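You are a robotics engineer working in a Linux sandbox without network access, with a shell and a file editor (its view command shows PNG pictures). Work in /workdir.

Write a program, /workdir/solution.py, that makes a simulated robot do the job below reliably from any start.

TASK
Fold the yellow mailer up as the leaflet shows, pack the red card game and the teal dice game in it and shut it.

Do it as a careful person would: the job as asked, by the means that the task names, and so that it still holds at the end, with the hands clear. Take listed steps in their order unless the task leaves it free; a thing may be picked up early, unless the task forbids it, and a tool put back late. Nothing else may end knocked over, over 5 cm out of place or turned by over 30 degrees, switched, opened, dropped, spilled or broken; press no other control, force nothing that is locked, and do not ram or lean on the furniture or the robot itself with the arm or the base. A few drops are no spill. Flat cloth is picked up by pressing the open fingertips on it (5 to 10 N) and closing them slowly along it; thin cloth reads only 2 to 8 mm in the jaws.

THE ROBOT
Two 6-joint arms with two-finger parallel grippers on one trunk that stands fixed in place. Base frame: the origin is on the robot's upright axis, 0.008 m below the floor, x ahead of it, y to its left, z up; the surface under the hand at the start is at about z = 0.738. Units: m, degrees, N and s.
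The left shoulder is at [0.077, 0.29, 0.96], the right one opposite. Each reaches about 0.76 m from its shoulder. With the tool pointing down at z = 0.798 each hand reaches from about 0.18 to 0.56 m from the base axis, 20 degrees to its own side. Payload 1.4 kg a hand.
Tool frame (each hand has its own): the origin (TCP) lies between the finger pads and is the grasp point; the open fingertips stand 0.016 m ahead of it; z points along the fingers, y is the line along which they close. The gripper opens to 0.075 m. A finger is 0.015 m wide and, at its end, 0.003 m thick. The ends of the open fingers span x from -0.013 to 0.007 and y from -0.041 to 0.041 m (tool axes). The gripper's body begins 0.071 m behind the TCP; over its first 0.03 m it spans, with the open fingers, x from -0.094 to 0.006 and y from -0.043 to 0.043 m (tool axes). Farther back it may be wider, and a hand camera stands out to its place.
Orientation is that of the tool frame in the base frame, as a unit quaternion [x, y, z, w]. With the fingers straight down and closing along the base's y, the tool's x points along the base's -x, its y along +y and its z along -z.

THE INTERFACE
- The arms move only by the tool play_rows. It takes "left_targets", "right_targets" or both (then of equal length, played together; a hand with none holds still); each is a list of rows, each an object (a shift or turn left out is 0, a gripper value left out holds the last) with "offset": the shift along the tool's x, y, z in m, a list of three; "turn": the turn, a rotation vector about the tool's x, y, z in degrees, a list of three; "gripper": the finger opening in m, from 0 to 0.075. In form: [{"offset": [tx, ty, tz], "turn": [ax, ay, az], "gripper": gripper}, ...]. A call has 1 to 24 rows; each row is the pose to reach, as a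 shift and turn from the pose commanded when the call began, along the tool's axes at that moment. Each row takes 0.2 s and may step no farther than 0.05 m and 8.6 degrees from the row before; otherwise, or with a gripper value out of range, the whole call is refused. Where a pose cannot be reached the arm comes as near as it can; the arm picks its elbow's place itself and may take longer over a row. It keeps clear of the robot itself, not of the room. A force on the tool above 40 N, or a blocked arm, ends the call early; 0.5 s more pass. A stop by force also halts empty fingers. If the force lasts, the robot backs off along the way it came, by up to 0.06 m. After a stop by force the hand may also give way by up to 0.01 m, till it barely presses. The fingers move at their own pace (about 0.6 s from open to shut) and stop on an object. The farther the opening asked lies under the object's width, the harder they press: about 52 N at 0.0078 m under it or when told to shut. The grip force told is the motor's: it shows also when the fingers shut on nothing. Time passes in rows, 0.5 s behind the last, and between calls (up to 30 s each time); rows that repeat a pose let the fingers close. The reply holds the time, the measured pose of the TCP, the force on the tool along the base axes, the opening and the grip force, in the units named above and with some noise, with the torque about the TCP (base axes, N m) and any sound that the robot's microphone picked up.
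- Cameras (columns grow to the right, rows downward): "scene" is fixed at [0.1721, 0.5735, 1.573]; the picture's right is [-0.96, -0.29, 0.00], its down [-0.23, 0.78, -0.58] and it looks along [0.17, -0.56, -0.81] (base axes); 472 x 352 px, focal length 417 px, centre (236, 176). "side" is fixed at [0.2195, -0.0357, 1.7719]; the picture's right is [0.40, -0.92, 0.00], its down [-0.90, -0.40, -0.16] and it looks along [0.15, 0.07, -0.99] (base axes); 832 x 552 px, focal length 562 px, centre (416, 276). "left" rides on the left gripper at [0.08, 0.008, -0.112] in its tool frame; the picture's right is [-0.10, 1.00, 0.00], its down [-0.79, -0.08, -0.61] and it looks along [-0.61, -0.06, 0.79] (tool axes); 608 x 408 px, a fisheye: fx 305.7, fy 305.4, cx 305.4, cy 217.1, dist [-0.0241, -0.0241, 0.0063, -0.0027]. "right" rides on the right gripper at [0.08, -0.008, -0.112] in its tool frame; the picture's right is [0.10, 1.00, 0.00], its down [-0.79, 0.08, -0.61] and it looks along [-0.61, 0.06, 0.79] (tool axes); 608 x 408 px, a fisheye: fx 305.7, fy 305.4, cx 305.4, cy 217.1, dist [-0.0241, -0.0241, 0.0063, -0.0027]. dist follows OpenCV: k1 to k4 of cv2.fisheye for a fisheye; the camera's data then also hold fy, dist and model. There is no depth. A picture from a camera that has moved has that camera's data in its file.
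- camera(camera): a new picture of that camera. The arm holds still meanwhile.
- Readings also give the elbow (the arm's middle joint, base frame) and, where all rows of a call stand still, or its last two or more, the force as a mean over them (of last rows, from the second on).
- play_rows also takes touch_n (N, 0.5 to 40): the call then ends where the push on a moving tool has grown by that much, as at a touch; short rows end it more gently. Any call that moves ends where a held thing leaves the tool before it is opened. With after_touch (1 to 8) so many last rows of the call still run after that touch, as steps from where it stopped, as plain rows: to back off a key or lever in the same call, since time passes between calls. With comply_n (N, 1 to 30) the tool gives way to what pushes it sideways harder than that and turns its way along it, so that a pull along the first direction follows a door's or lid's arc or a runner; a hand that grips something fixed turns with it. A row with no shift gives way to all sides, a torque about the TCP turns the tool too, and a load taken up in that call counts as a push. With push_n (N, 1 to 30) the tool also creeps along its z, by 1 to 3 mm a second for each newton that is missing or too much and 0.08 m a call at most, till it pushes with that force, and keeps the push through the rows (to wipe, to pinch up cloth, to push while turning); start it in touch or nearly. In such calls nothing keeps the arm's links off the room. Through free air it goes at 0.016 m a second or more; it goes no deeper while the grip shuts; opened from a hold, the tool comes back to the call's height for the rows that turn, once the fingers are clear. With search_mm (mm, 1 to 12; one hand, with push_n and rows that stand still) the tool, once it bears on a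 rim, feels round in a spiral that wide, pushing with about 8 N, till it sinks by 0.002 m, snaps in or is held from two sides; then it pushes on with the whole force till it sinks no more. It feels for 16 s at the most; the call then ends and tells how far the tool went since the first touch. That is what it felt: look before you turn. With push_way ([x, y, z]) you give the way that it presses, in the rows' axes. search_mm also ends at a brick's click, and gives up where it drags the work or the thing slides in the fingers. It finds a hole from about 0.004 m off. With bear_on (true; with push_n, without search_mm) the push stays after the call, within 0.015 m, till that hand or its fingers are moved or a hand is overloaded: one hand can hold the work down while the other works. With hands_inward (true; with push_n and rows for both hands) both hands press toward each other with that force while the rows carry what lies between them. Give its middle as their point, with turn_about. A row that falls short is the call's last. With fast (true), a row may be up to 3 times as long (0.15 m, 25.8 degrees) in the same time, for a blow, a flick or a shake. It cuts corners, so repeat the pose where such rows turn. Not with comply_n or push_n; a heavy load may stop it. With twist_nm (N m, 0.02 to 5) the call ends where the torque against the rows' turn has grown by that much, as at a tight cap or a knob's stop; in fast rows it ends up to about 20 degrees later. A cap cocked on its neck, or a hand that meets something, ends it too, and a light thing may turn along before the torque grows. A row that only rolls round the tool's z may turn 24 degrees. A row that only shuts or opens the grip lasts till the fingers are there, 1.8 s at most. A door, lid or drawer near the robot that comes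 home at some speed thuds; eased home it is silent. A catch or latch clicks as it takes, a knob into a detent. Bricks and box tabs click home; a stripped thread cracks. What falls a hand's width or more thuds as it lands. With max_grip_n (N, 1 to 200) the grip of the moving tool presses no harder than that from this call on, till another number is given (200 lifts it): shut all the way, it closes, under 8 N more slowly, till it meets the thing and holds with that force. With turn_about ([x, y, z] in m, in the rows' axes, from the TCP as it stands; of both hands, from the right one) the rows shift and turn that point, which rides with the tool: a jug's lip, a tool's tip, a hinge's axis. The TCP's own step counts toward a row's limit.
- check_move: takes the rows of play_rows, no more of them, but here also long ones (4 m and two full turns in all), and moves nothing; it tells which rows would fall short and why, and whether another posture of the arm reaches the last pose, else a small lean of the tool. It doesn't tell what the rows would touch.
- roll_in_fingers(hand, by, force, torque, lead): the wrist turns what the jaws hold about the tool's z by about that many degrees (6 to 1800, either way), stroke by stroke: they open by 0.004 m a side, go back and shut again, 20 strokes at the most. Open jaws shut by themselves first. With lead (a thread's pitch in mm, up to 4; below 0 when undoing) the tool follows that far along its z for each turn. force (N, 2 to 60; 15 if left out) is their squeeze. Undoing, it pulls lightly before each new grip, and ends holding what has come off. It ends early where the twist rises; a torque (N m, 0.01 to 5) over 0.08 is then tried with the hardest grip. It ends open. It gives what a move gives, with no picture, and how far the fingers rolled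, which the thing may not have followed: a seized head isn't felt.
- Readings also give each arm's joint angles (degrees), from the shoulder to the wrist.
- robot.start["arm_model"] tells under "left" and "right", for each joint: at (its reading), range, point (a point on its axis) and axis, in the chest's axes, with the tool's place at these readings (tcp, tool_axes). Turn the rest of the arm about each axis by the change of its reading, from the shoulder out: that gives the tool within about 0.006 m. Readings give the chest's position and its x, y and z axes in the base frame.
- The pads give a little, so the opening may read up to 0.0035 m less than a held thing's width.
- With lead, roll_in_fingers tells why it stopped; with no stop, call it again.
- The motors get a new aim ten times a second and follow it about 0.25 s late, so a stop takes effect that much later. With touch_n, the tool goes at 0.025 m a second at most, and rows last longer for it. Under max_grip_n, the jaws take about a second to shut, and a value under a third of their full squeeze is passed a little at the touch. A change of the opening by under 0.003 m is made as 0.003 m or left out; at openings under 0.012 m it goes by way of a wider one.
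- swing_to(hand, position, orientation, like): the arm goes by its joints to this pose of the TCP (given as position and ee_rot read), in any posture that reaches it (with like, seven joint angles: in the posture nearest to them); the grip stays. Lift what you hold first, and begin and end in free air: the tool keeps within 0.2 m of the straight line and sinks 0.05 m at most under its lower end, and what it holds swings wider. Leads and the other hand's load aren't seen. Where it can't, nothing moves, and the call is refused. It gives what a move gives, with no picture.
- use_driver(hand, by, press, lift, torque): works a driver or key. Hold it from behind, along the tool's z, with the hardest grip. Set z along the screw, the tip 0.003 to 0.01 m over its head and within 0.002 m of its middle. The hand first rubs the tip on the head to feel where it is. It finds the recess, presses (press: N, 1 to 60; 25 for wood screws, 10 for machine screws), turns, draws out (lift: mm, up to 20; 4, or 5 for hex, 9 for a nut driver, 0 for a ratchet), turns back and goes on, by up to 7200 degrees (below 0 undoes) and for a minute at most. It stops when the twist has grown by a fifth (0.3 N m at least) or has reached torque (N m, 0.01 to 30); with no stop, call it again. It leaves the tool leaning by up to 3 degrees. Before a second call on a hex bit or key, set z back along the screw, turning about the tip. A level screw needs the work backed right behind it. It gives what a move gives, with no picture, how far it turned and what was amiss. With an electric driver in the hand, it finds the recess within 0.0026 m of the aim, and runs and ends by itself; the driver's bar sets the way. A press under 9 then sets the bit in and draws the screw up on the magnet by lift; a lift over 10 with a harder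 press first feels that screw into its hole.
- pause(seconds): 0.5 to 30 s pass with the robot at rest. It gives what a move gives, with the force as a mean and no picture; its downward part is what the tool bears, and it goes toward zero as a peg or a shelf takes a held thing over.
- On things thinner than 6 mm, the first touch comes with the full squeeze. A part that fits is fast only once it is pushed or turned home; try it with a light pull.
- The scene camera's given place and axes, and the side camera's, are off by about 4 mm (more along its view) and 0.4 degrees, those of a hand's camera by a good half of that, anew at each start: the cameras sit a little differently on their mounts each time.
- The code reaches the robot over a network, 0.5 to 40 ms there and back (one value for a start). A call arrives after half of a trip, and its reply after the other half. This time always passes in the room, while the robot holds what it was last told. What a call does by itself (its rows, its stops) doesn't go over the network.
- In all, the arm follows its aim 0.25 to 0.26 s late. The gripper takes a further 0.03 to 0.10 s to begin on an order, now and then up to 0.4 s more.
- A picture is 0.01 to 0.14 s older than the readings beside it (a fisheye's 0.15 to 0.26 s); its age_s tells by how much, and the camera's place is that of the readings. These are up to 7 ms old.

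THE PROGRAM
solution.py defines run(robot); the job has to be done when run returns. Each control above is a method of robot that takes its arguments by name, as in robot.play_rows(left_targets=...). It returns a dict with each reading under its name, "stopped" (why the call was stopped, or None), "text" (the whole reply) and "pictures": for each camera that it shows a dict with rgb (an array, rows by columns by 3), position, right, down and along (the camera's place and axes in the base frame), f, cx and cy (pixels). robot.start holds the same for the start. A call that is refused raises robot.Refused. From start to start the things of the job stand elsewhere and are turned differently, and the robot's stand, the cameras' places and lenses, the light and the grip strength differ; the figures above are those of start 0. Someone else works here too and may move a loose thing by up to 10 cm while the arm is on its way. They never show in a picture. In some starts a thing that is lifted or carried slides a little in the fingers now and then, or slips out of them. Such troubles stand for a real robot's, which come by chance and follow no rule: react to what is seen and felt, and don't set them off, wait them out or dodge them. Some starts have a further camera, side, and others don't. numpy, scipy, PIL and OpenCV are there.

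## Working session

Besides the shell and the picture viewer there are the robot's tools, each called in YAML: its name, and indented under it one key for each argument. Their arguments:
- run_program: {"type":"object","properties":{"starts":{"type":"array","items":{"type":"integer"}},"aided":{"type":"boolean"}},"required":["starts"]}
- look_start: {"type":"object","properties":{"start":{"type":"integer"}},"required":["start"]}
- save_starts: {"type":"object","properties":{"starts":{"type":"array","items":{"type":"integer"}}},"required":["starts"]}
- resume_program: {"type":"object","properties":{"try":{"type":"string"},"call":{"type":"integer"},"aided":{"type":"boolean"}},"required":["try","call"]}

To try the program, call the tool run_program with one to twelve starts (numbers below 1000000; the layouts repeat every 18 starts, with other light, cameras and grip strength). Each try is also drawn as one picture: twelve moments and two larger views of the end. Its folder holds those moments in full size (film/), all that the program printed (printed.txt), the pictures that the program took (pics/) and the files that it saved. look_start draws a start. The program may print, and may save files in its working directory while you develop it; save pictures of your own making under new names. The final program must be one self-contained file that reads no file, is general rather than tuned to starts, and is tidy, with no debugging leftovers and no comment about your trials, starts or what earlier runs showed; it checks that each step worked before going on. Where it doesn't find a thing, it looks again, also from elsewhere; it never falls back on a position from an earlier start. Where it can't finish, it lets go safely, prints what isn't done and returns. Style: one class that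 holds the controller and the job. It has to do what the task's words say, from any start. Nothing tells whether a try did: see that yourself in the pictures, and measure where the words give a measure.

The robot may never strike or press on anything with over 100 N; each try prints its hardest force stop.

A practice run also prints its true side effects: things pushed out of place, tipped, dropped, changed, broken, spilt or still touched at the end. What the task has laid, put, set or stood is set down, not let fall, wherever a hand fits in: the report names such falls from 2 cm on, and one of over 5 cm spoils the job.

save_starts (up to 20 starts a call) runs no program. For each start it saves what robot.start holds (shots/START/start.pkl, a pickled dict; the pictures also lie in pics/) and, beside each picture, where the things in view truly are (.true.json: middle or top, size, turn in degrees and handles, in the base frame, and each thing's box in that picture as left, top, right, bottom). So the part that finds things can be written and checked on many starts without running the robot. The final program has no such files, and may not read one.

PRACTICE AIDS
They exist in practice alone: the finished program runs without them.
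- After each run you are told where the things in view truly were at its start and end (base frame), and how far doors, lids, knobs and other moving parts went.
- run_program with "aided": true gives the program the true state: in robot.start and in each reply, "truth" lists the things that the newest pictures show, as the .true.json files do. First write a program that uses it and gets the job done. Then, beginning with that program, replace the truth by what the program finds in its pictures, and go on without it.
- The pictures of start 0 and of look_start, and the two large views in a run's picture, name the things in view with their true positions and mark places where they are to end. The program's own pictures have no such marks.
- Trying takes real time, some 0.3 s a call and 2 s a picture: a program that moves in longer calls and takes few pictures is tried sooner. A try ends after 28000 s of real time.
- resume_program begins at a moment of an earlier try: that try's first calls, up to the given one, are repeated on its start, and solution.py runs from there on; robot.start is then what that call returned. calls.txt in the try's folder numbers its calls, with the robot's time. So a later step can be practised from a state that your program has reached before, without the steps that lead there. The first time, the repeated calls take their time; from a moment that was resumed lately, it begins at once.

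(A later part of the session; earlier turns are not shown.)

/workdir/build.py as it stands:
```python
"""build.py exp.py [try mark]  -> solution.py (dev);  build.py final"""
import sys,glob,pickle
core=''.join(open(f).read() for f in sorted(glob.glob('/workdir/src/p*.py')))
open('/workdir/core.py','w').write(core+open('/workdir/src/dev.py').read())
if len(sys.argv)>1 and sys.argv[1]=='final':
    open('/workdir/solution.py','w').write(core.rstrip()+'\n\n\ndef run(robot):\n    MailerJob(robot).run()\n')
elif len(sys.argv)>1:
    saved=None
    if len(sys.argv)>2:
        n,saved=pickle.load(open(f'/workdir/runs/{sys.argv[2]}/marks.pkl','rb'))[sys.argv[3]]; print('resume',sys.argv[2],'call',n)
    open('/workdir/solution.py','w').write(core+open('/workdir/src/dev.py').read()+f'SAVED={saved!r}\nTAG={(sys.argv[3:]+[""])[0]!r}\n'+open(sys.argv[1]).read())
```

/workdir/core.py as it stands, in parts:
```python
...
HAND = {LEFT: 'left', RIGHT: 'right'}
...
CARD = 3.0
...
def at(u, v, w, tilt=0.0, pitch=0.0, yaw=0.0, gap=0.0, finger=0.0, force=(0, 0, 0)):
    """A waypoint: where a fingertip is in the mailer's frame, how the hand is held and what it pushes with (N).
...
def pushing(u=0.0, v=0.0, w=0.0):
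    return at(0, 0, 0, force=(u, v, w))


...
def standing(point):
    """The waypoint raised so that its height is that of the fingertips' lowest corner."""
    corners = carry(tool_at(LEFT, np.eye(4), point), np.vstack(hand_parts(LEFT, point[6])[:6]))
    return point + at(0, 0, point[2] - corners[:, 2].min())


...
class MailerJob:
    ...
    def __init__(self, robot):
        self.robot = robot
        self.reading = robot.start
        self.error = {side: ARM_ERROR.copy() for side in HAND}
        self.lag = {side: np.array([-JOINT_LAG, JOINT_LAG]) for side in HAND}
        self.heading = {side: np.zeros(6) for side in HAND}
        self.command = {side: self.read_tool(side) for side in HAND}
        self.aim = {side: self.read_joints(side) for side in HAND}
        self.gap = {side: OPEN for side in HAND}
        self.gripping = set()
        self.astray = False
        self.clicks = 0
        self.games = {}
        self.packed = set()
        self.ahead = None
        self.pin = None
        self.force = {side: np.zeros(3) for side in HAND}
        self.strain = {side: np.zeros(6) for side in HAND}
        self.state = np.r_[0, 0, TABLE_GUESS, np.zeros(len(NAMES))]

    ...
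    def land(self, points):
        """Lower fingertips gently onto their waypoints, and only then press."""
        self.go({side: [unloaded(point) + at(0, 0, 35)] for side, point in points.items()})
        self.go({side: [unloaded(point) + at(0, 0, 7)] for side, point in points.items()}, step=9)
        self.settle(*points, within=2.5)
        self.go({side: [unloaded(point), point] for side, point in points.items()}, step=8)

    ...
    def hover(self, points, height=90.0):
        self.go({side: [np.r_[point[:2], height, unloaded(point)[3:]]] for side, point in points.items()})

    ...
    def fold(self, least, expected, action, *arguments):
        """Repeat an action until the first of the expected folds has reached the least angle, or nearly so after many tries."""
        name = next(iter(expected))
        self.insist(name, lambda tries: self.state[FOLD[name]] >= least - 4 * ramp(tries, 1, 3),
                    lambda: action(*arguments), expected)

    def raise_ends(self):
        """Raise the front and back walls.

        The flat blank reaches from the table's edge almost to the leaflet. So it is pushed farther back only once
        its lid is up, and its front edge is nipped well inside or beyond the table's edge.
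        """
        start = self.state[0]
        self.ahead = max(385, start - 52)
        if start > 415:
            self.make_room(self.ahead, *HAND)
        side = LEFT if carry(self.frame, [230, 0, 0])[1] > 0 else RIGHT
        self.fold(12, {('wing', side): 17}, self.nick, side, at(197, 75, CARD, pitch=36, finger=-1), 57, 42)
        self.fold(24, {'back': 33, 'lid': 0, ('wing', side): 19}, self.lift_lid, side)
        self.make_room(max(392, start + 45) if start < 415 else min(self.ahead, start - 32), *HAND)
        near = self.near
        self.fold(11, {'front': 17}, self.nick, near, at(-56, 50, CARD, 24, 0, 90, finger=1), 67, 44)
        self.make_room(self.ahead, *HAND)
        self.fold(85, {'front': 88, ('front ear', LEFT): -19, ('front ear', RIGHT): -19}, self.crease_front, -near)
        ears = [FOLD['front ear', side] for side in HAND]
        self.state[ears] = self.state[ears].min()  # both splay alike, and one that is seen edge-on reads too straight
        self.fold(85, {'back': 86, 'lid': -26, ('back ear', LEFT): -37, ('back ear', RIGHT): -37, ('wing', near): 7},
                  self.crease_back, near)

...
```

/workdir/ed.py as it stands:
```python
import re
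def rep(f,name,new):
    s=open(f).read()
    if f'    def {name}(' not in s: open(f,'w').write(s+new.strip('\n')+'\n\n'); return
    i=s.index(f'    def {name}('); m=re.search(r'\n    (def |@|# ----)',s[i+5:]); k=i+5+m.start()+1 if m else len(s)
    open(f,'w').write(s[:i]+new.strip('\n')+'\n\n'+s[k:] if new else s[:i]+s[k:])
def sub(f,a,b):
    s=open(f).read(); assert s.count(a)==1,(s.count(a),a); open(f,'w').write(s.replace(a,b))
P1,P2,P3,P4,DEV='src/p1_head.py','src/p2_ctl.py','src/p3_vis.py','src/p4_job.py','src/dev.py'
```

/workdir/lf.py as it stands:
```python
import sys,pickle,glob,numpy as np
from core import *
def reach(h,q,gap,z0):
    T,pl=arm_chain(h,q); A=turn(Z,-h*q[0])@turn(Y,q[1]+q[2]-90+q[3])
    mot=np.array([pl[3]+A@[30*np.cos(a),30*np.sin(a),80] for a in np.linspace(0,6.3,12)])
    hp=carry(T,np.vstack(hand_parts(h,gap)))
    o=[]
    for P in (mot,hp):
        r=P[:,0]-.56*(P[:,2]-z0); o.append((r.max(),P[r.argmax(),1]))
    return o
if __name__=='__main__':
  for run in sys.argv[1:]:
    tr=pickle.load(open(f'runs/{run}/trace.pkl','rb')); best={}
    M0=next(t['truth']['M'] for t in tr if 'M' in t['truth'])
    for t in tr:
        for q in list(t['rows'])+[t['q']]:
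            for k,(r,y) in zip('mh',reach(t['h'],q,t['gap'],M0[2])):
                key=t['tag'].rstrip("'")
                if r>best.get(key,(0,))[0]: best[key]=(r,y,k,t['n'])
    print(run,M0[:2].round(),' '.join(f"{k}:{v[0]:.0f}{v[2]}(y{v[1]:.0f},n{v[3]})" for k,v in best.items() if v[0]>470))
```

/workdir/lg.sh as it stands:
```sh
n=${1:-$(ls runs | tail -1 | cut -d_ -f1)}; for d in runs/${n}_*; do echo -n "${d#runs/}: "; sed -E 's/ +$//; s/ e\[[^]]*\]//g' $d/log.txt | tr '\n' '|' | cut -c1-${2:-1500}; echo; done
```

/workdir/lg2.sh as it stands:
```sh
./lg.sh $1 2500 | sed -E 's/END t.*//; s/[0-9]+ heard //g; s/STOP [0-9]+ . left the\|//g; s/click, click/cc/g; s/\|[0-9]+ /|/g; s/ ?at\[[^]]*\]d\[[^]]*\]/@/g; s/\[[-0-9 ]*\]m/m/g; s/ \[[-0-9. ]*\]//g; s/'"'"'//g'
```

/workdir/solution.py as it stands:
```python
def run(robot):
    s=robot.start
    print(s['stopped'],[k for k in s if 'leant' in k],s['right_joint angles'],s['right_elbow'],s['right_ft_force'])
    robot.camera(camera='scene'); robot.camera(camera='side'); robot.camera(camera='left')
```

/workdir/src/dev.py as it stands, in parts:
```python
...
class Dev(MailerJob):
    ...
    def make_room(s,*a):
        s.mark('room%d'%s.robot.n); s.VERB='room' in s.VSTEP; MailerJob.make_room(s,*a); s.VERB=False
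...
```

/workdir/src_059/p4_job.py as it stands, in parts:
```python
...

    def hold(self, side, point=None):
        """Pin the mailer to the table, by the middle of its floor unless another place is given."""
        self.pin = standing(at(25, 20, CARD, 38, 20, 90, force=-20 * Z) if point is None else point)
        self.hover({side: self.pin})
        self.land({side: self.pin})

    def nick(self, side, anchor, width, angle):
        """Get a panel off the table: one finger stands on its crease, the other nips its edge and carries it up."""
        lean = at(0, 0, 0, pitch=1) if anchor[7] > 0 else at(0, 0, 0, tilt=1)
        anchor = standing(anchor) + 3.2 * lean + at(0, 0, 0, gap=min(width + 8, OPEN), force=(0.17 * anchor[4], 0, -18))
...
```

View /workdir/v/z.png

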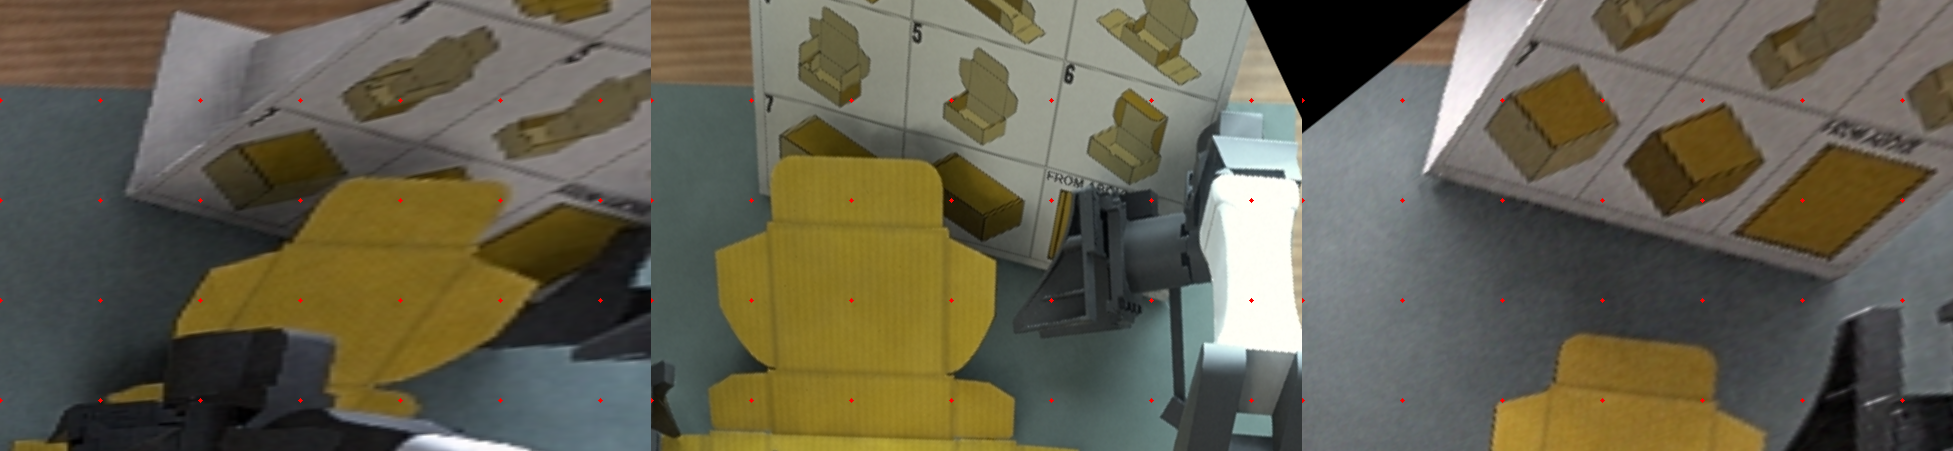

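```bash
cd /workdir && cat d.sh; cat > /tmp/a.py <<'E'
from ed import *
rep(P4,'''        its lid is up, and its front edge is nipped well inside or beyond the table's edge.
        """
        start = self.state[0]
        self.ahead = max(385, start - 52)
''','''        its lid is up, its front edge is nipped well inside or beyond the table's edge, and it is drawn away from
        the leaflet again before a hand has to get behind it.
        """
        start = self.state[0]
        self.ahead = max(np.clip(start + 45, 362, 385), start - 52)
''')
rep(P4,'''        self.make_room(self.ahead, *HAND)
        self.fold(85, {'front': 88''','''        self.make_room(max(self.ahead, 385), *HAND)
        self.fold(85, {'front': 88''')
rep(P4,'''reads too straight
''','''reads too straight
        self.make_room(self.ahead, *HAND)
''')
E
PYTHONPATH=. python /tmp/a.py; cat e14.py; python build.py e14.py; time ./d.sh "0 10 14" "7 15 4" 2>&1 | cut -c1-260 | tail -70
```

```text
python build.py; (python seq2.py $1 $3 > /tmp/a &  python seq2.py $2 $3 > /tmp/b; wait); cat /tmp/a /tmp/b | sed -E 's/(; [LR]be card[LR]w |; [LR]fe cardfront -1|; ([LR]w|tuck) cardlid -1|; slide card[^ ]* -?[0-9]*)(\[[^]]*\])?//g'
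def experiment(j):
    Dev.LIMIT=3
    j.calibrate(); j.mark('cal'); j.find_games(*GAMES); j.look(); j.raise_ends(); j.raise_sides(); j.pack_games(); j.close()
Traceback (most recent call last):
  File "/workdir/seq2.py", line 1, in <module>
    from fake import *
  File "/workdir/fake.py", line 3, in <module>
    from dry import *
  File "/workdir/dry.py", line 2, in <module>
    from core import *
  File "/workdir/core.py", line 1483
    its lid is up, its front edge is nipped well inside or beyond the table's edge, and it is drawn away from
                                                                           ^
SyntaxError: unterminated string literal (detected at line 1483)
Traceback (most recent call last):
  File "/workdir/seq2.py", line 1, in <module>
    from fake import *
  File "/workdir/fake.py", line 3, in <module>
    from dry import *
  File "/workdir/dry.py", line 2, in <module>
    from core import *
  File "/workdir/core.py", line 1483
    its lid is up, its front edge is nipped well inside or beyond the table's edge, and it is drawn away from
                                                                           ^
SyntaxError: unterminated string literal (detected at line 1483)
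real	0m0.110s
user	0m0.144s
sys	0m0.035s
```

```bash
cd /workdir && cat ed.py; sed -n 479,512p src/p4_job.py
```

```text
import re
def rep(f,name,new):
    s=open(f).read()
    if f'    def {name}(' not in s: open(f,'w').write(s+new.strip('\n')+'\n\n'); return
    i=s.index(f'    def {name}('); m=re.search(r'\n    (def |@|# ----)',s[i+5:]); k=i+5+m.start()+1 if m else len(s)
    open(f,'w').write(s[:i]+new.strip('\n')+'\n\n'+s[k:] if new else s[:i]+s[k:])
def sub(f,a,b):
    s=open(f).read(); assert s.count(a)==1,(s.count(a),a); open(f,'w').write(s.replace(a,b))
P1,P2,P3,P4,DEV='src/p1_head.py','src/p2_ctl.py','src/p3_vis.py','src/p4_job.py','src/dev.py'
    def raise_ends(self):
        """Raise the front and back walls.

        The flat blank reaches from the table's edge almost to the leaflet. So it is pushed farther back only once
        its lid is up, and its front edge is nipped well inside or beyond the table's edge.
        """
        start = self.state[0]
        self.ahead = max(385, start - 52)
        if start > 415:
            self.make_room(self.ahead, *HAND)
        side = LEFT if carry(self.frame, [230, 0, 0])[1] > 0 else RIGHT
        self.fold(12, {('wing', side): 17}, self.nick, side, at(197, 75, CARD, pitch=36, finger=-1), 57, 42)
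        self.fold(24, {'back': 33, 'lid': 0, ('wing', side): 19}, self.lift_lid, side)
        self.make_room(max(392, start + 45) if start < 415 else min(self.ahead, start - 32), *HAND)
        near = self.near
        self.fold(11, {'front': 17}, self.nick, near, at(-56, 50, CARD, 24, 0, 90, finger=1), 67, 44)
        self.make_room(self.ahead, *HAND)
        self.fold(85, {'front': 88, ('front ear', LEFT): -19, ('front ear', RIGHT): -19}, self.crease_front, -near)
        ears = [FOLD['front ear', side] for side in HAND]
        self.state[ears] = self.state[ears].min()  # both splay alike, and one that is seen edge-on reads too straight
        self.fold(85, {'back': 86, 'lid': -26, ('back ear', LEFT): -37, ('back ear', RIGHT): -37, ('wing', near): 7},
                  self.crease_back, near)

    def raise_sides(self):
        for side in HAND:
            self.fold(12, {('inner', side): 18}, self.nick, side, at(-10, 149, CARD, pitch=17, finger=-1), 66, 44)
        near = self.near
        for side in (-near, near):
            self.make_room(self.ahead, side)
            self.fold(76, {('back ear', side): 87, 'back': 88, 'lid': -26}, self.crease_back_ear, side)
            self.fold(76, {('front ear', side): 87, 'front': 88}, self.crease_front_ear, side)
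            self.fold(80, {(name, side): LATCHED[name] for name in ('outer', 'top', 'inner')}, self.roll_wall, side)
            self.attempt(self.press_tabs, side)
```

```bash
cd /workdir && diff src_091/p4_job.py src/p4_job.py | head -30; cp src_091/p4_job.py src/p4_job.py; sed -i 's/^rep(/sub(/' /tmp/a.py; PYTHONPATH=. python /tmp/a.py; python build.py e14.py; cat seq2.py | head -50; time ./d.sh "0 10 14" "7 15 4" 2>&1 | cut -c1-400 | tail -70
```

```text
540a541,552
>         its lid is up, its front edge is nipped well inside or beyond the table's edge, and it is drawn away from
>         the leaflet again before a hand has to get behind it.
>         """
>         start = self.state[0]
>         self.ahead = max(np.clip(start + 45, 362, 385), start - 52)
> 
>         self.make_room(max(self.ahead, 385), *HAND)
>         self.fold(85, {'front': 88
> 
> reads too straight
>         self.make_room(self.ahead, *HAND)
> 
from fake import *
import json
class F2(Fake):
    def snap(s,*h): return [None]*len(h)
    def measure(s,views,exp):
        st=s.state.copy()
        for k,a in exp.items(): st[FOLD[k]]=a
        return st,1
    def sight_game(s,v,c): return s.G[c]
    def grip(s,f,*h):
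        if f==14: s.gap[h[0]]=51
        elif f>20: s.gap[h[0]]=2.2
    def check_games(s,c=None): p=s.packed|{s.what}; MailerJob.check_games(s,c); s.packed=p
    def insist(s,what,*a): s.what=what; sys.stdout.tag=short(what); MailerJob.insist(s,what,*a)
    def look(s,e=None): MailerJob.look(s,e)
    def back_off(s): raise
    def slide(s,g): sys.stdout.tag='slide'; print('slide',np.round(g)); MailerJob.slide(s,g)
class Out:
    tag=''; buf=''; W={}
    def flush(s): pass
    def write(s,t):
        s.buf+=t
        if not t.endswith('\n'): return
        l,s.buf=s.buf,''
        if l.startswith('slide'): s.W[l.strip()]=(0,''); return
        for k,pat,thr in(('hands',r'hands (-?\d+)()',4),('m',r'margin (-?\d+) (\w)',2),('card',r'card (-?\d+) (\S+)',1)):
            m=re.search(pat,l)
            if m and int(m[1])<thr: s.W[s.tag+' '+k+m[2]]=min(s.W.get(s.tag+' '+k+m[2],(99,)),(int(m[1]),re.sub(r'\s+',' ',l[l.rindex('['):].strip()) if VERB else ''))
VERB='-v' in sys.argv
for i in [int(a) for a in sys.argv[1:] if a!='-v'] or range(18):
    T={t['name']:t for c in('scene','side','left','right') for t in json.load(open(f'shots/{i}/pics/000_{c}.true.json'))['things']}
    m=T['yellow mailer']; j=F2(R()); j.state=mk(*1000*np.array(m['centre'][:2]),(m['yaw']+180)%180-90,1000*m['foot_top_z'][0])
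    j.G={c:dict(pose=pose(turn(Z,t['yaw']),1000*np.array(t['centre'])),size=np.array(GAMES[c]),misfit=1) for c in GAMES for n,t in T.items() if n.startswith(c)}
    for h in HAND: j.aim[h]=joints_for(h,tool_at(h,pose(origin=[0,0,732]),at(450,140,80,30,0,-20)),j.error[h]); j.command[h]=j.read_tool(h)
    sys.stdout=o=Out(); o.W={}
    try: j.find_games(*GAMES); j.look(); j.raise_ends(); j.raise_sides(); j.pack_games(); j.close()
    finally: sys.stdout=sys.__stdout__
    print(i,np.round(np.array(m['centre'][:2])*1000),'; '.join(f'{k} {v[0] or ""}{v[1]}' for k,v in o.W.items()),flush=True)
  File "/workdir/core.py", line 1433, in raise_ends
    self.fold(12, {('wing', side): 17}, self.nick, side, at(197, 75, CARD, pitch=36, finger=-1), 57, 42)
    ~~~~~~~~~^^^^^^^^^^^^^^^^^^^^^^^^^^^^^^^^^^^^^^^^^^^^^^^^^^^^^^^^^^^^^^^^^^^^^^^^^^^^^^^^^^^^^^^^^^^
  File "/workdir/core.py", line 1418, in fold
    self.insist(name, lambda tries: self.state[FOLD[name]] >= least - 4 * ramp(tries, 1, 3),
    ~~~~~~~~~~~^^^^^^^^^^^^^^^^^^^^^^^^^^^^^^^^^^^^^^^^^^^^^^^^^^^^^^^^^^^^^^^^^^^^^^^^^^^^^
                lambda: action(*arguments), expected)
                ^^^^^^^^^^^^^^^^^^^^^^^^^^^^^^^^^^^^^
  File "/workdir/seq2.py", line 14, in insist
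    def insist(s,what,*a): s.what=what; sys.stdout.tag=short(what); MailerJob.insist(s,what,*a)
                                                                    ~~~~~~~~~~~~~~~~^^^^^^^^^^^
  File "/workdir/core.py", line 1408, in insist
    self.attempt(action)
    ~~~~~~~~~~~~^^^^^^^^
  File "/workdir/core.py", line 587, in attempt
    self.back_off()
    ~~~~~~~~~~~~~^^
  File "/workdir/core.py", line 585, in attempt
    action(*arguments)
    ~~~~~~^^^^^^^^^^^^
  File "/workdir/core.py", line 1419, in <lambda>
    lambda: action(*arguments), expected)
            ~~~~~~^^^^^^^^^^^^
  File "/workdir/core.py", line 1008, in nick
    self.wait(2.5)
    ~~~~~~~~~^^^^^
  File "/workdir/core.py", line 487, in wait
    self.reading = self.robot.pause(seconds=seconds)
                   ~~~~~~~~~~~~~~~~^^^^^^^^^^^^^^^^^
  File "/workdir/core.py", line 1502, in f
    if 'leant' in o['text'] and k!='camera' and getattr(s,'peek',0): log(o['stopped'],o['right_joint angles'],o['left_joint angles']); s.camera(camera='side'); s.camera(camera='scene')
                  ~^^^^^^^^
KeyError: 'text'
Traceback (most recent call last):
  File "/workdir/seq2.py", line 36, in <module>
    try: j.find_games(*GAMES); j.look(); j.raise_ends(); j.raise_sides(); j.pack_games(); j.close()
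                                         ~~~~~~~~~~~~^^
  File "/workdir/core.py", line 1433, in raise_ends
    self.fold(12, {('wing', side): 17}, self.nick, side, at(197, 75, CARD, pitch=36, finger=-1), 57, 42)
    ~~~~~~~~~^^^^^^^^^^^^^^^^^^^^^^^^^^^^^^^^^^^^^^^^^^^^^^^^^^^^^^^^^^^^^^^^^^^^^^^^^^^^^^^^^^^^^^^^^^^
  File "/workdir/core.py", line 1418, in fold
    self.insist(name, lambda tries: self.state[FOLD[name]] >= least - 4 * ramp(tries, 1, 3),
    ~~~~~~~~~~~^^^^^^^^^^^^^^^^^^^^^^^^^^^^^^^^^^^^^^^^^^^^^^^^^^^^^^^^^^^^^^^^^^^^^^^^^^^^^
  File "/workdir/seq2.py", line 14, in insist
    def insist(s,what,*a): s.what=what; sys.stdout.tag=short(what); MailerJob.insist(s,what,*a)
                                                                    ~~~~~~~~~~~~~~~~^^^^^^^^^^^
  File "/workdir/core.py", line 1408, in insist
    self.attempt(action)
    ~~~~~~~~~~~~^^^^^^^^
  File "/workdir/core.py", line 587, in attempt
    self.back_off()
    ~~~~~~~~~~~~~^^
  File "/workdir/core.py", line 585, in attempt
    action(*arguments)
    ~~~~~~^^^^^^^^^^^^
  File "/workdir/core.py", line 1419, in <lambda>
    lambda: action(*arguments), expected)
            ~~~~~~^^^^^^^^^^^^
  File "/workdir/core.py", line 1008, in nick
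    self.wait(2.5)
    ~~~~~~~~~^^^^^
  File "/workdir/core.py", line 487, in wait
    self.reading = self.robot.pause(seconds=seconds)
                   ~~~~~~~~~~~~~~~~^^^^^^^^^^^^^^^^^
  File "/workdir/core.py", line 1502, in f
    if 'leant' in o['text'] and k!='camera' and getattr(s,'peek',0): log(o['stopped'],o['right_joint angles'],o['left_joint angles']); s.camera(camera='side'); s.camera(camera='scene')
                  ~^^^^^^^^
KeyError: 'text'
real	0m0.870s
user	0m1.500s
sys	0m0.124s
```

```bash
cd /workdir && sed -i "/if 'leant' in o\['text'\]/d" src/dev.py; python build.py e14.py; time ./d.sh "0 10 14" "7 15 4" 2>&1 | cut -c1-400 | tail -12
```

```text
0 [271.  -2.] back mC ; slide [392.  25.   2.] ; slide [362.  25.   2.] ; Ro mC 1; Lo mC -10; red mX -19; teal mX -19
10 [248. -92.] back mC -6; slide [392. -15.  -1.] ; slide [362. -15.  -1.] ; Lo mC -2; Ro mC -8
14 [279.   1.] back mC -9; slide [392.   0.   0.] ; slide [362.   0.   0.] ; Lo mC -5; Ro mC -5
7 [279. -27.] slide [392.   0.   0.] ; slide [362.   0.   0.] ; Lo mC -5; Ro mC -5
15 [ 302. -163.] slide [392. -70.  -6.] ; slide [362. -70.  -6.] ; back mX -3; slide [362.   0.   0.] ; Ro mC -5
4 [307.  66.] slide [392.  65.   5.] ; slide [362.  60.   5.] ; slide [362.   0.   0.] ; Lo mC -5
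real	0m53.192s
user	1m44.952s
sys	0m0.386s
```

```bash
cd /workdir && grep -n "margin" -B1 -A14 dry.py | head -50; ./d.sh "0" "15" -v 2>&1 | cut -c1-900 | tail -12
```

```text
26-    return np.vstack([np.linspace(p[1],p[2],8),np.linspace(p[2],p[3],3),np.linspace(p[3],p[3]+80*r,3)])
27:def jmargin(side,T):
28-    q=arm_joints(side,T); m=np.minimum(q-JOINT_RANGE[0]-[0,0,14,0,0,0],JOINT_RANGE[1]-q); miss=np.linalg.norm(arm_chain(side,q)[0][:3,3]-T[:3,3])
29-    if miss>.1: m[2]=-miss
30-    A=armpts(side,q); d=np.linalg.norm(np.c_[np.maximum(A[:,0]-165,0),np.maximum(A[:,2]-870,0)],axis=1).min()-38
31-    c=clouds(side,0); A=carry(T,np.vstack([c['body'],c['cam']])); d=min(d,np.maximum(A[:,0]-165,A[:,2]-870).min())
32-    return np.r_[m,d],q
33-def clear(side,point,state,other=None):
34-    F=mailer_frame(state); T=tool_at(side,F,point); tree=cKDTree(card(state)); o=''
35-    C={k:carry(T,v) for k,v in clouds(side,point[6]).items()}
36-    for k,v in C.items():
37-        d,i=tree.query(v); a=d.argmin(); o+=f' {k}:{d[a]-1.5:.0f}{short(NAMES[LAB[i[a]]])}'
38:    m,q=jmargin(side,T); A=armpts(side,q); d,i=tree.query(A); o+=f' arm:{d.min()-38:.0f}'
39-    o+=f" low:{min(C[k][:,2].min() for k in('fin','body','cam'))-state[2]:.0f}/{A[:,2].min()-38-state[2]:.0f}"
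40-    if other is not None:
41-        T2=tool_at(-side,F,other); t2=cKDTree(carry(T2,np.vstack(list(clouds(-side,other[6]).values())))); B=armpts(-side,arm_joints(-side,T2)); al=np.vstack(list(C.values()))
42-        o+=f" other:{min(t2.query(al)[0].min(),t2.query(A)[0].min()-38,cKDTree(B).query(al)[0].min()-38,cKDTree(B).query(A)[0].min()-76):.0f}"
43-    print(np.round(point[:7]).astype(int),o,'q',np.round(q).astype(int))
44-def reach(name,path,xs=(280,320,360,400,440),ys=(-60,0,60),z=730):
45-    o=f'{name:10s}'
46-    for x in xs:
47-        o+=f' |{x}:'
48-        for y in ys:
49:            m=np.min([jmargin(1,tool_at(1,mailer_frame(mk(x,y,0,z)),p))[0] for p in path],0); o+=f" {m.min():3.0f}{'absepyrC'[1:][m.argmin()]}"
50-    print(o)
0 [271.  -2.] back mC [16 30 7 42 8 90 0]; slide [392.  25.   2.] ; slide [362.  25.   2.] ; Ro mC 1[25 20 8 38 20 90 0]; Lo mC -10[25 20 7 38 20 90 0]; red mX -19[ -3 -3 130 -2 -5 28 75]; teal mX -19[ -3 -3 130 -2 -5 28 75]
15 [ 302. -163.] slide [392. -70.  -6.] ; slide [362. -70.  -6.] ; back mX -3[ 91 175 152 61 -9 74 55]; slide [362.   0.   0.] ; Ro mC -5[25 20 8 38 20 90 0]
```

```bash
cd /workdir && grep -n "X'" -B8 -A6 fake.py | cut -c1-260 | head -50; grep -n "def take_views" -A22 src/p3_vis.py;  grep -n "def look" -A32 src/p3_vis.py
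```

```text
12-    def read_tool(s,side): return arm_chain(side,s.aim[side])[0] if hasattr(s,'aim') else tool_at(side,np.eye(4),at(300,130,990))
13-    def read_gap(s,side): return s.gap[side]
14-    def give(s,side): return np.zeros(6)
15-    def mark(s,n): print('mark',n)
16-    def learn_lag(s,*a): pass
17-    true={1:[],-1:[]}; CTHR=8
18-    def lead(s,h,p): 
19-        T=tool_at(h,s.frame,p); s.true[h].append((T,p[6])); o=Dev.lead(s,h,p); d=np.linalg.norm(difference(T,true_tool(h,s.aim[h],s.error[h]))[3:])
20:        if d>2.5: print('call',s.robot.n,'margin %.0f X'%-d,np.round(p[:7]).astype(int))
21-        return o
22-    def tlook(s,subject=(10,0,30),eye=(-120,240,270)): s.go({h:[viewpoint(eye,subject)] for h in HAND},step=40)
23-    def play(s,plan,**kw):
24-        s.robot.n+=1; d=[];m=[]
25-        for k in range(len(next(iter(plan.values())))):
26-            for h in plan: s.command[h]=plan[h][k][0]; m.append(jmargin(h,s.command[h])[0])
303:    def take_views(self, sights):
304-        """Bring each hand's camera to an eye point, facing a subject (both in the base frame), and take pictures."""
305-        paths = {}
306-        for side, sight in sights.items():
307-            clear = unloaded(self.target(side))
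308-            clear[1:3] = np.maximum(clear[1:3], 110)
309-            paths[side] = [clear, viewpoint(*carry(np.linalg.inv(self.frame), sight) * [1, side, 1])]
310-        with contextlib.suppress(RuntimeError):
311-            self.go(paths, step=40)
312-        if self.astray:
313-            for side in HAND:
314-                self.swing(side, self.target(side))
315-            self.astray = False
316-        return self.snap(*sights)
317-
318-    def look(self, expected=None):
319-        """Measure the mailer anew, also from elsewhere if it isn't as expected."""
320-        expected, views = expected or {}, []
321-        x, y, table = self.state[:3]
322-        poses = panel_poses(self.state)[0][RIM_PANEL]
323-        middle = (np.einsum('nij,nj->ni', poses[:, :3, :3], RIM_PLACE) + poses[:, :3, 3]).mean(0)
324-        before, beside, above = (max(x - 135, 245), 240), (x - 5, 280), (x - 40, 200)
325-        for eyes in ((before, beside), (beside, before), (above, above)):
318:    def look(self, expected=None):
319-        """Measure the mailer anew, also from elsewhere if it isn't as expected."""
320-        expected, views = expected or {}, []
321-        x, y, table = self.state[:3]
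322-        poses = panel_poses(self.state)[0][RIM_PANEL]
323-        middle = (np.einsum('nij,nj->ni', poses[:, :3, :3], RIM_PLACE) + poses[:, :3, 3]).mean(0)
324-        before, beside, above = (max(x - 135, 245), 240), (x - 5, 280), (x - 40, 200)
325-        for eyes in ((before, beside), (beside, before), (above, above)):
326-            views += self.take_views({side: ([ahead, y / 2 + side * across, table + 285], middle)
327-                                      for side, (ahead, across) in zip(HAND, eyes)})
328-            state, agreement = self.measure(views, expected)
329-            for side in HAND:
330-                if state[FOLD['outer', side]] > 80:
331-                    state[[FOLD[name, side] for name in LATCHED]] = list(LATCHED.values())
332-            surprise = max((abs(state[FOLD[name]] - angle) for name, angle in expected.items()), default=0)
333-            if agreement > 0.62 and (surprise < 25 or len(views) > 2):
334-                self.state = state
335-                return views
336-        raise RuntimeError('the mailer was not recognised')
337-
338-    def find_games(self, *colours):
339-        """Look over the table, beginning where the games were last seen, until each of these is found."""
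340-        table = self.state[2]
341-        known = [self.games.pop(colour)['pose'][:3, 3] for colour in colours if colour in self.games]
342-        spots = [(x, abs(y)) for x, y, _ in known] + [(480, 320), (400, 420), (560, 400), (520, 200), (420, 60)]
343-        for x, y in spots:
344-            for view in self.take_views({side: ([max(x - 130, 260), side * (y + 290) / 2, table + 290], [x, side * y, table])
345-                                         for side in HAND}):
346-                for colour in colours:
347-                    seen = [game for game in (self.sight_game(view, colour), self.games.get(colour)) if game]
348-                    if seen:
349-                        self.games[colour] = min(seen, key=lambda game: game['misfit'])
350-            if all(colour in self.games and self.games[colour]['misfit'] < 3.5 for colour in colours):
```

```bash
cd /workdir && cat > /tmp/a.py <<'E'
from ed import *
sub(P4,'''        self.ahead = max(np.clip(start + 45, 362, 385), start - 52)
''','''        self.ahead = max(385, start - 52)
        self.drawn_in = np.clip(start + 45, 365, self.ahead)
''')
sub(P4,'self.make_room(max(self.ahead, 385), *HAND)','self.make_room(self.ahead, *HAND)')
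sub(P4,'''reads too straight
        self.make_room(self.ahead, *HAND)''','''reads too straight
        self.make_room(self.drawn_in, *HAND)
        near = self.near''')
sub(P4,'self.make_room(self.ahead, side)','self.make_room(self.drawn_in, side)')
sub(P2,'self.ahead = None','self.ahead = self.drawn_in = None')
rep(P4,'hold','''
    def hold(self, side, point=None):
        """Pin the mailer to the table, by the middle of its floor unless another place is given."""
        if point is None:
            point = at(25, 20, CARD, 38, np.interp(self.state[0], (360, 380), (17, 20)), 90)
        self.pin = standing(point) + pushing(w=-20)
        self.hover({side: self.pin})
        self.land({side: self.pin})
''')
E
PYTHONPATH=. python /tmp/a.py; ./d.sh "0 10 14" "7 15 4 16" 2>&1 | cut -c1-400 | tail -12; python build.py final; python -m pyflakes solution.py; wc solution.py; awk 'length>130' solution.py | wc -l
```

```text
0 [271.  -2.] back mC ; slide [392.  25.   2.] ; slide [365.  25.   2.] ; Lo mC -7; slide [385.   0.   0.] ; red mX -16; teal mX -16
10 [248. -92.] back mC -6; slide [392. -15.  -1.] ; slide [365. -15.  -1.] ; Lo mC 1; Ro mC -5; slide [385.   0.   0.] 
14 [279.   1.] back mC -9; slide [392.   0.   0.] ; slide [365.   0.   0.] ; Lo mC -2; Ro mC -2; slide [385.   0.   0.] 
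7 [279. -27.] slide [392.   0.   0.] ; slide [365.   0.   0.] ; Lo mC -2; Ro mC -2; slide [385.   0.   0.] ; red mX -16; teal mX -16
15 [ 302. -163.] slide [392. -70.  -6.] ; slide [365. -70.  -6.] ; back mX -3; slide [365.   0.   0.] ; Ro mC -2; slide [385.   0.   0.] 
4 [307.  66.] slide [392.  65.   5.] ; slide [365.  60.   5.] ; slide [365.   0.   0.] ; Lo mC -2; slide [385.   0.   0.] 
16 [316. -16.] slide [392.   0.   0.] ; slide [365.   0.   0.] ; Lo mC -2; Ro mC -2; slide [385.   0.   0.] ; red mX -16; teal mX -16
 1492 10128 82463 solution.py
2
python3.13: No module named pyflakes
```

```bash
cd /workdir && python build.py e14.py
```

```text
(no output)
```

run_program:
  starts: [36,28,51]
  aided: true

```text
start 36: the program ran to its end; ended at 969 s after 618 calls; force stops 0; side effects: none; picture: runs/094_start36/film.png
truly, at the start (base frame, m): yellow mailer middle [0.271, -0.002, 0.739], turned -89.0 degrees; red card game middle [0.365, 0.346, 0.749], turned 164.0 degrees; yellow mailer inside top [0.275, -0.002, 0.741], turned -89.0 degrees; teal dice game middle [0.354, -0.275, 0.75], turned -86.0 degrees; yellow mailer right outer wall middle [0.273, -0.125, 0.739], turned to 0.0 degrees (shut 90.0, open 0.0); yellow mailer right wall top middle [0.274, -0.158, 0.739], turned to 0.0 degrees (shut 90.0, open 0.0); yellow mailer right back ear middle [0.365, -0.119, 0.739], turned to 0.0 degrees (shut 90.0, open 0.0); yellow mailer right inner wall middle [0.274, -0.191, 0.739], turned to 0.0 degrees (shut 90.0, open 0.0); yellow mailer left outer wall middle [0.268, 0.121, 0.739], turned to 0.0 degrees (shut 90.0, open 0.0); yellow mailer left wall top middle [0.268, 0.153, 0.739], turned to 0.0 degrees (shut 90.0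, open 0.0); yellow mailer right front ear middle [0.181, -0.123, 0.739], turned to -0.0 degrees (shut 90.0, open 0.0); yellow mailer back wall middle [0.364, -0.001, 0.739], turned to -0.0 degrees (shut 90.0, open 0.0); yellow mailer left back ear middle [0.361, 0.118, 0.739], turned to 0.0 degrees (shut 90.0, open 0.0); yellow mailer left inner wall middle [0.267, 0.186, 0.739], turned to 0.0 degrees (shut 90.0, open 0.0); yellow mailer right lid wing middle [0.46, -0.103, 0.739], turned to 0.0 degrees (shut 90.0, open 0.0); yellow mailer front wall middle [0.177, -0.004, 0.739], turned to 0.0 degrees (shut 90.0, open 0.0)
truly, at the end (base frame, m): yellow mailer middle [0.363, 0.009, 0.739], turned -87.0 degrees; red card game middle [0.371, 0.04, 0.752], turned -178.0 degrees; yellow mailer inside top [0.367, 0.009, 0.741], turned -87.0 degrees; teal dice game middle [0.369, -0.011, 0.753], turned -177.0 degrees; yellow mailer left lid wing middle [0.421, 0.093, 0.866], turned to 92.2 degrees (shut 90.0, open 0.0); yellow mailer right lid wing middle [0.451, -0.091, 0.859], turned to 0.0 degrees (shut 90.0, open 0.0); yellow mailer tuck flap middle [0.469, 0.014, 0.942], turned to 8.5 degrees (shut 90.0, open 0.0); yellow mailer left wall top middle [0.358, 0.099, 0.799], turned to 80.7 degrees (shut 90.0, open 0.0); yellow mailer lid middle [0.446, 0.013, 0.858], turned to -18.3 degrees (shut 90.0, open 0.0); yellow mailer right inner wall middle [0.368, -0.091, 0.797], turned to 62.7 degrees (shut 90.0, open 0.0); yellow mailer right wall top middle [0.37, -0.12, 0.789], turned to 54.7 degrees (shut 90.0, open 0.0); yellow mailer left inner wall middle [0.359, 0.095, 0.77], turned to 98.6 degrees (shut 90.0, open 0.0); yellow mailer left outer wall middle [0.358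, 0.102, 0.769], turned to 89.6 degrees (shut 90.0, open 0.0); yellow mailer left front ear middle [0.322, 0.097, 0.768], turned to 89.6 degrees (shut 90.0, open 0.0); yellow mailer left back ear middle [0.394, 0.1, 0.767], turned to 89.6 degrees (shut 90.0, open 0.0); yellow mailer right front ear middle [0.331, -0.085, 0.768], turned to 86.2 degrees (shut 90.0, open 0.0)
truly, parts that move: yellow mailer right outer wall turns from 90 (shut) to 0 (open) degrees: 0 at the start, -0.3 to 90.5 on the way, 51.3 at the end; yellow mailer right wall top turns from 90 (shut) to 0 (open) degrees: 0 at the start, -0.7 to 99.1 on the way, 54.7 at the end; yellow mailer right back ear turns from 90 (shut) to 0 (open) degrees: 0 at the start, -76.5 to 168 on the way, 87.5 at the end; yellow mailer right inner wall turns from 90 (shut) to 0 (open) degrees: 0 at the start, 0 to 109.7 on the way, 62.7 at the end; yellow mailer left outer wall turns from 90 (shut) to 0 (open) degrees: 0 at the start, 0 to 90.5 on the way, 89.6 at the end; yellow mailer left wall top turns from 90 (shut) to 0 (open) degrees: 0 at the start, -1.6 to 98.8 on the way, 80.7 at the end; yellow mailer right front ear turns from 90 (shut) to 0 (open) degrees: -0 at the start, -43.3 to 163.8 on the way, 86.2 at the end; yellow mailer back wall turns from 90 (shut) to 0 (open) degrees: -0 at the start, -0 to 155.1 on the way, 90.5 at the end

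start 28: the program ran to its end; ended at 1020 s after 626 calls; force stops 0; side effects: none; picture: runs/094_start28/film.png
truly, at the start (base frame, m): yellow mailer middle [0.248, -0.092, 0.729], turned -97.0 degrees; red card game middle [0.355, 0.287, 0.739], turned -93.0 degrees; yellow mailer inside top [0.252, -0.093, 0.731], turned -97.0 degrees; teal dice game middle [0.326, -0.374, 0.74], turned -98.0 degrees; yellow mailer left inner wall middle [0.27, 0.095, 0.729], turned to 0.0 degrees (shut 90.0, open 0.0); yellow mailer left wall top middle [0.266, 0.063, 0.729], turned to 0.0 degrees (shut 90.0, open 0.0); yellow mailer left back ear middle [0.354, 0.015, 0.729], turned to 0.0 degrees (shut 90.0, open 0.0); yellow mailer left outer wall middle [0.262, 0.03, 0.729], turned to 0.0 degrees (shut 90.0, open 0.0); yellow mailer left lid wing middle [0.446, -0.01, 0.729], turned to 0.0 degrees (shut 90.0, open 0.0); yellow mailer left front ear middle [0.17, 0.036, 0.729], turned to -0.0 degrees (shut 90.0, open 0.0); yellow mailer back wall middle [0.341, -0.103, 0.729], turned to -0.0 degrees (shut 90.0, open 0.0); yellow mailer right back ear middle [0.326, -0.22, 0.729], turned to 0.0 degrees (shut 90.0, open 0.0); yellow mailer right wall top middle [0.23, -0.247, 0.729], turned to 0.0 degrees (shut 90.0, open 0.0); yellow mailer right outer wall middle [0.234, -0.214, 0.729], turned to 0.0 degrees (shut 90.0, open 0.0); yellow mailer lid middle [0.433, -0.113, 0.729], turned to -0.0 degrees (shut 90.0, open 0.0); yellow mailer right inner wall middle [0.227, -0.279, 0.729], turned to 0.0 degrees (shut 90.0, open 0.0)
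truly, at the end (base frame, m): yellow mailer middle [0.381, -0.019, 0.729], turned -91.0 degrees; red card game middle [0.386, 0.013, 0.742], turned -1.0 degrees; yellow mailer inside top [0.385, -0.019, 0.731], turned -91.0 degrees; teal dice game middle [0.383, -0.053, 0.743], turned 180.0 degrees; yellow mailer right wall top middle [0.379, -0.109, 0.789], turned to 83.4 degrees (shut 90.0, open 0.0); yellow mailer left wall top middle [0.382, 0.071, 0.789], turned to 81.7 degrees (shut 90.0, open 0.0); yellow mailer right lid wing middle [0.379, -0.1, 0.764], turned to 91.6 degrees (shut 90.0, open 0.0); yellow mailer right outer wall middle [0.379, -0.113, 0.759], turned to 89.6 degrees (shut 90.0, open 0.0); yellow mailer right inner wall middle [0.379, -0.105, 0.76], turned to 95.9 degrees (shut 90.0, open 0.0); yellow mailer right back ear middle [0.414, -0.11, 0.757], turned to 89.6 degrees (shut 90.0, open 0.0); yellow mailer right front ear middle [0.344, -0.109, 0.758], turned to 89.6 degrees (shut 90.0, open 0.0); yellow mailer left front ear middle [0.346, 0.072, 0.758], turned to 89.6 degrees (shut 90.0, open 0.0); yellow mailer left lid wing middle [0.382, 0.063, 0.764], turned to 89.7 degrees (shut 90.0, open 0.0); yellow mailer left outer wall middle [0.382, 0.074, 0.759], turned to 89.6 degrees (shut 90.0, open 0.0); yellow mailer left inner wall middle [0.382, 0.067, 0.76], turned to 97.5 degrees (shut 90.0, open 0.0); yellow mailer lid middle [0.381, -0.019, 0.786], turned to 91.3 degrees (shut 90.0, open 0.0)
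truly, parts that move: yellow mailer left inner wall turns from 90 (shut) to 0 (open) degrees: 0 at the start, 0 to 110.4 on the way, 97.5 at the end; yellow mailer left wall top turns from 90 (shut) to 0 (open) degrees: 0 at the start, -1.7 to 99 on the way, 81.7 at the end; yellow mailer left back ear turns from 90 (shut) to 0 (open) degrees: 0 at the start, -76.3 to 165.2 on the way, 89.6 at the end; yellow mailer left outer wall turns from 90 (shut) to 0 (open) degrees: 0 at the start, -0.5 to 90.6 on the way, 89.6 at the end; yellow mailer left lid wing turns from 90 (shut) to 0 (open) degrees: 0 at the start, 0 to 170.3 on the way, 89.7 at the end; yellow mailer left front ear turns from 90 (shut) to 0 (open) degrees: -0 at the start, -27.9 to 168.1 on the way, 89.6 at the end; yellow mailer back wall turns from 90 (shut) to 0 (open) degrees: -0 at the start, -0 to 137.1 on the way, 90.8 at the end; yellow mailer right back ear turns from 90 (shut) to 0 (open) degrees: 0 at the start, -76.3 to 167.4 on the way, 89.6 at the end

start 51: the program ran to its end; ended at 1235 s after 796 calls; force stops 2, the hardest at 40 N; side effects: none; picture: runs/094_start51/film.png
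truly, at the start (base frame, m): yellow mailer middle [0.302, -0.163, 0.723], turned -89.0 degrees; red card game middle [0.454, 0.216, 0.732], turned -172.0 degrees; yellow mailer inside top [0.306, -0.163, 0.724], turned -89.0 degrees; teal dice game middle [0.364, -0.436, 0.733], turned 93.0 degrees; yellow mailer right outer wall middle [0.303, -0.286, 0.723], turned to 0.0 degrees (shut 90.0, open 0.0); yellow mailer right wall top middle [0.304, -0.319, 0.723], turned to 0.0 degrees (shut 90.0, open 0.0); yellow mailer right front ear middle [0.211, -0.282, 0.723], turned to 0.0 degrees (shut 90.0, open 0.0); yellow mailer right inner wall middle [0.304, -0.351, 0.723], turned to 0.0 degrees (shut 90.0, open 0.0); yellow mailer right back ear middle [0.395, -0.281, 0.723], turned to 0.0 degrees (shut 90.0, open 0.0); yellow mailer front wall middle [0.209, -0.164, 0.723], turned to 0.0 degrees (shut 90.0, open 0.0); yellow mailer back wall middle [0.396, -0.162, 0.723], turned to -0.0 degrees (shut 90.0, open 0.0); yellow mailer right lid wing middle [0.49, -0.265, 0.723], turned to 0.0 degrees (shut 90.0, open 0.0); yellow mailer lid middle [0.488, -0.161, 0.723], turned to -0.0 degrees (shut 90.0, open 0.0); yellow mailer left outer wall middle [0.301, -0.04, 0.723], turned to 0.0 degrees (shut 90.0, open 0.0); yellow mailer left front ear middle [0.209, -0.045, 0.723], turned to -0.0 degrees (shut 90.0, open 0.0); yellow mailer left back ear middle [0.393, -0.044, 0.723], turned to 0.0 degrees (shut 90.0, open 0.0)
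truly, at the end (base frame, m): yellow mailer middle [0.369, 0.005, 0.723], turned -95.0 degrees; red card game middle [0.381, 0.039, 0.735], turned 174.0 degrees; yellow mailer inside top [0.373, 0.005, 0.724], turned -95.0 degrees; teal dice game middle [0.374, -0.025, 0.736], turned 176.0 degrees; yellow mailer right wall top middle [0.361, -0.084, 0.782], turned to 81.4 degrees (shut 90.0, open 0.0); yellow mailer left wall top middle [0.378, 0.095, 0.782], turned to 81.2 degrees (shut 90.0, open 0.0); yellow mailer left front ear middle [0.342, 0.098, 0.751], turned to 89.6 degrees (shut 90.0, open 0.0); yellow mailer right lid wing middle [0.362, -0.076, 0.757], turned to 89.7 degrees (shut 90.0, open 0.0); yellow mailer right outer wall middle [0.361, -0.088, 0.752], turned to 89.6 degrees (shut 90.0, open 0.0); yellow mailer right inner wall middle [0.361, -0.081, 0.754], turned to 97.9 degrees (shut 90.0, open 0.0); yellow mailer left lid wing middle [0.377, 0.087, 0.757], turned to 90.3 degrees (shut 90.0, open 0.0); yellow mailer right back ear middle [0.396, -0.088, 0.75], turned to 89.6 degrees (shut 90.0, open 0.0); yellow mailer left inner wall middle [0.377, 0.091, 0.754], turned to 98.1 degrees (shut 90.0, open 0.0); yellow mailer left outer wall middle [0.378, 0.098, 0.752], turned to 89.6 degrees (shut 90.0, open 0.0); yellow mailer right front ear middle [0.326, -0.081, 0.751], turned to 89.6 degrees (shut 90.0, open 0.0); yellow mailer lid middle [0.37, 0.005, 0.779], turned to 91.0 degrees (shut 90.0, open 0.0)
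truly, parts that move: yellow mailer right outer wall turns from 90 (shut) to 0 (open) degrees: 0 at the start, -0.1 to 90.5 on the way, 89.6 at the end; yellow mailer right wall top turns from 90 (shut) to 0 (open) degrees: 0 at the start, -1.1 to 99.3 on the way, 81.4 at the end; yellow mailer right front ear turns from 90 (shut) to 0 (open) degrees: 0 at the start, -62.7 to 172 on the way, 89.6 at the end; yellow mailer right inner wall turns from 90 (shut) to 0 (open) degrees: 0 at the start, -0.2 to 106.4 on the way, 97.9 at the end; yellow mailer right back ear turns from 90 (shut) to 0 (open) degrees: 0 at the start, -76.6 to 171 on the way, 89.6 at the end; yellow mailer front wall turns from 90 (shut) to 0 (open) degrees: 0 at the start, 0 to 156.2 on the way, 89.3 at the end; yellow mailer back wall turns from 90 (shut) to 0 (open) degrees: -0 at the start, -0 to 162.1 on the way, 91.1 at the end; yellow mailer right lid wing turns from 90 (shut) to 0 (open) degrees: 0 at the start, -0.8 to 170.6 on the way, 89.7 at the end
```

```bash
cd /workdir; ./lg2.sh 094 | cut -c1-1500; python lf.py 094_start36 094_start28 094_start51; python tr.py 094_start36 0 0 | tail -3 | cut -c1-700
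```

```text
094_start28: fit 1.3 14 2|@|Rw=16|back=33|@|@|front=12|front=86|@|back=88|Li=16|Ri=22@|Lbe=87|Lfe=89|cc|Lo=90|Rbe=88|Rfe=89|cc|Ro=90|@|{red} m0.4 m1.0|@|{teal, red} m1.4 m1.2|Lw=90@|Rw=89|tuck=62|lid=86|

094_start36: fit 1.2 14 1|@|Lw=11@|Lw=26|back=33 Lw=32|@|front=13|front=87 Lfe=-2/-20!|@|back=86|Li=17|Ri=25/20!|Rbe=86|Rfe=84|Ro=90 Rt=82/69! Ri=98/109!|Rt=82/70! Ri=98/108!@|Lbe=87 Rt=82/70! Ri=98/108!|Lfe=85 Rt=82/70! Ri=98/107!|cc|Lo=90 Rt=82/70! Ri=98/106!|Rt=82/70! Ri=98/106!@|{red} m2.9 m2.0|Rt=82/70! Ri=98/106!@|{red, teal} m2.2 m2.0|Lw=9/92! lid=-4/-18! tuck=1/8! Ro=90/51! Rt=82/55! Ri=98/63! ag0.62x6|EXC RuntimeError(the mailer was not recognised) [experiment:1598, close:1468, fold:1420, insist:1565, insist:1411, look:1546, look:924]|

094_start51: fit 1.2 14 2|@|Rw=15|back=36|@|@|front=6|STOP 131 r force|front=21|front=91 Lfe=-2/-31! Rfe=-31|@|back=88|Li=1|Li=5@|Li=22|Ri=23/17!|@|@|@|Lbe=86|Lfe=85|STOP 451 r force|cc|Lo=90|@|@|@|Rbe=88|Rfe=90|right hand out of reach, approache row 10 (row 10: the arm would meet the robots body; short by 0.01 m and 2.0 degrees)|cc|Ro=90|@|{red} m3.0 m1.7|@|{teal, red} m1.7 m1.5|Lw=90@|Rw=87@|tuck=62|lid=90|

094_start36 [271.  -2.] Lw17:505h(y19,n68) back33:528h(y232,n83) front17:489m(y94,n124) back86:597h(y163,n180) Rbe87:582h(y-162,n250) Lbe87:560h(y208,n411)
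094_start28 [248. -92.] front17:473m(y-72,n121) back86:595h(y-149,n178) Lbe87:588h(y160,n247) Rbe87:571h(y-212,n372)
094_start51 [ 302. -163.] Rw17:504h(y-239,n51) back33:539h(y-391,n62) room79:474h(y91,n88) back86:575h(y-229,n198) Lbe87:596h(y96,n347) Lo90:481h(y224,n416) Rbe87:562h(y-202,n525)
{'cal': 30, 'Lw17': 38, "Lw17'": 56, 'back33': 76, 'room100': 100, 'front17': 114, 'room132': 132, 'front88': 132, 'room160': 160, 'back86': 174, 'Li18': 207, 'Ri18': 225, 'room243': 243, 'Rbe87': 243, 'Rfe87': 283, 'Ro90': 312, 'room386': 386, 'Lbe87': 405, 'Lfe87': 438, 'Lo90': 462, 'room525': 525, 'red': 525, 'teal': 557, 'Lw88': 585}
```

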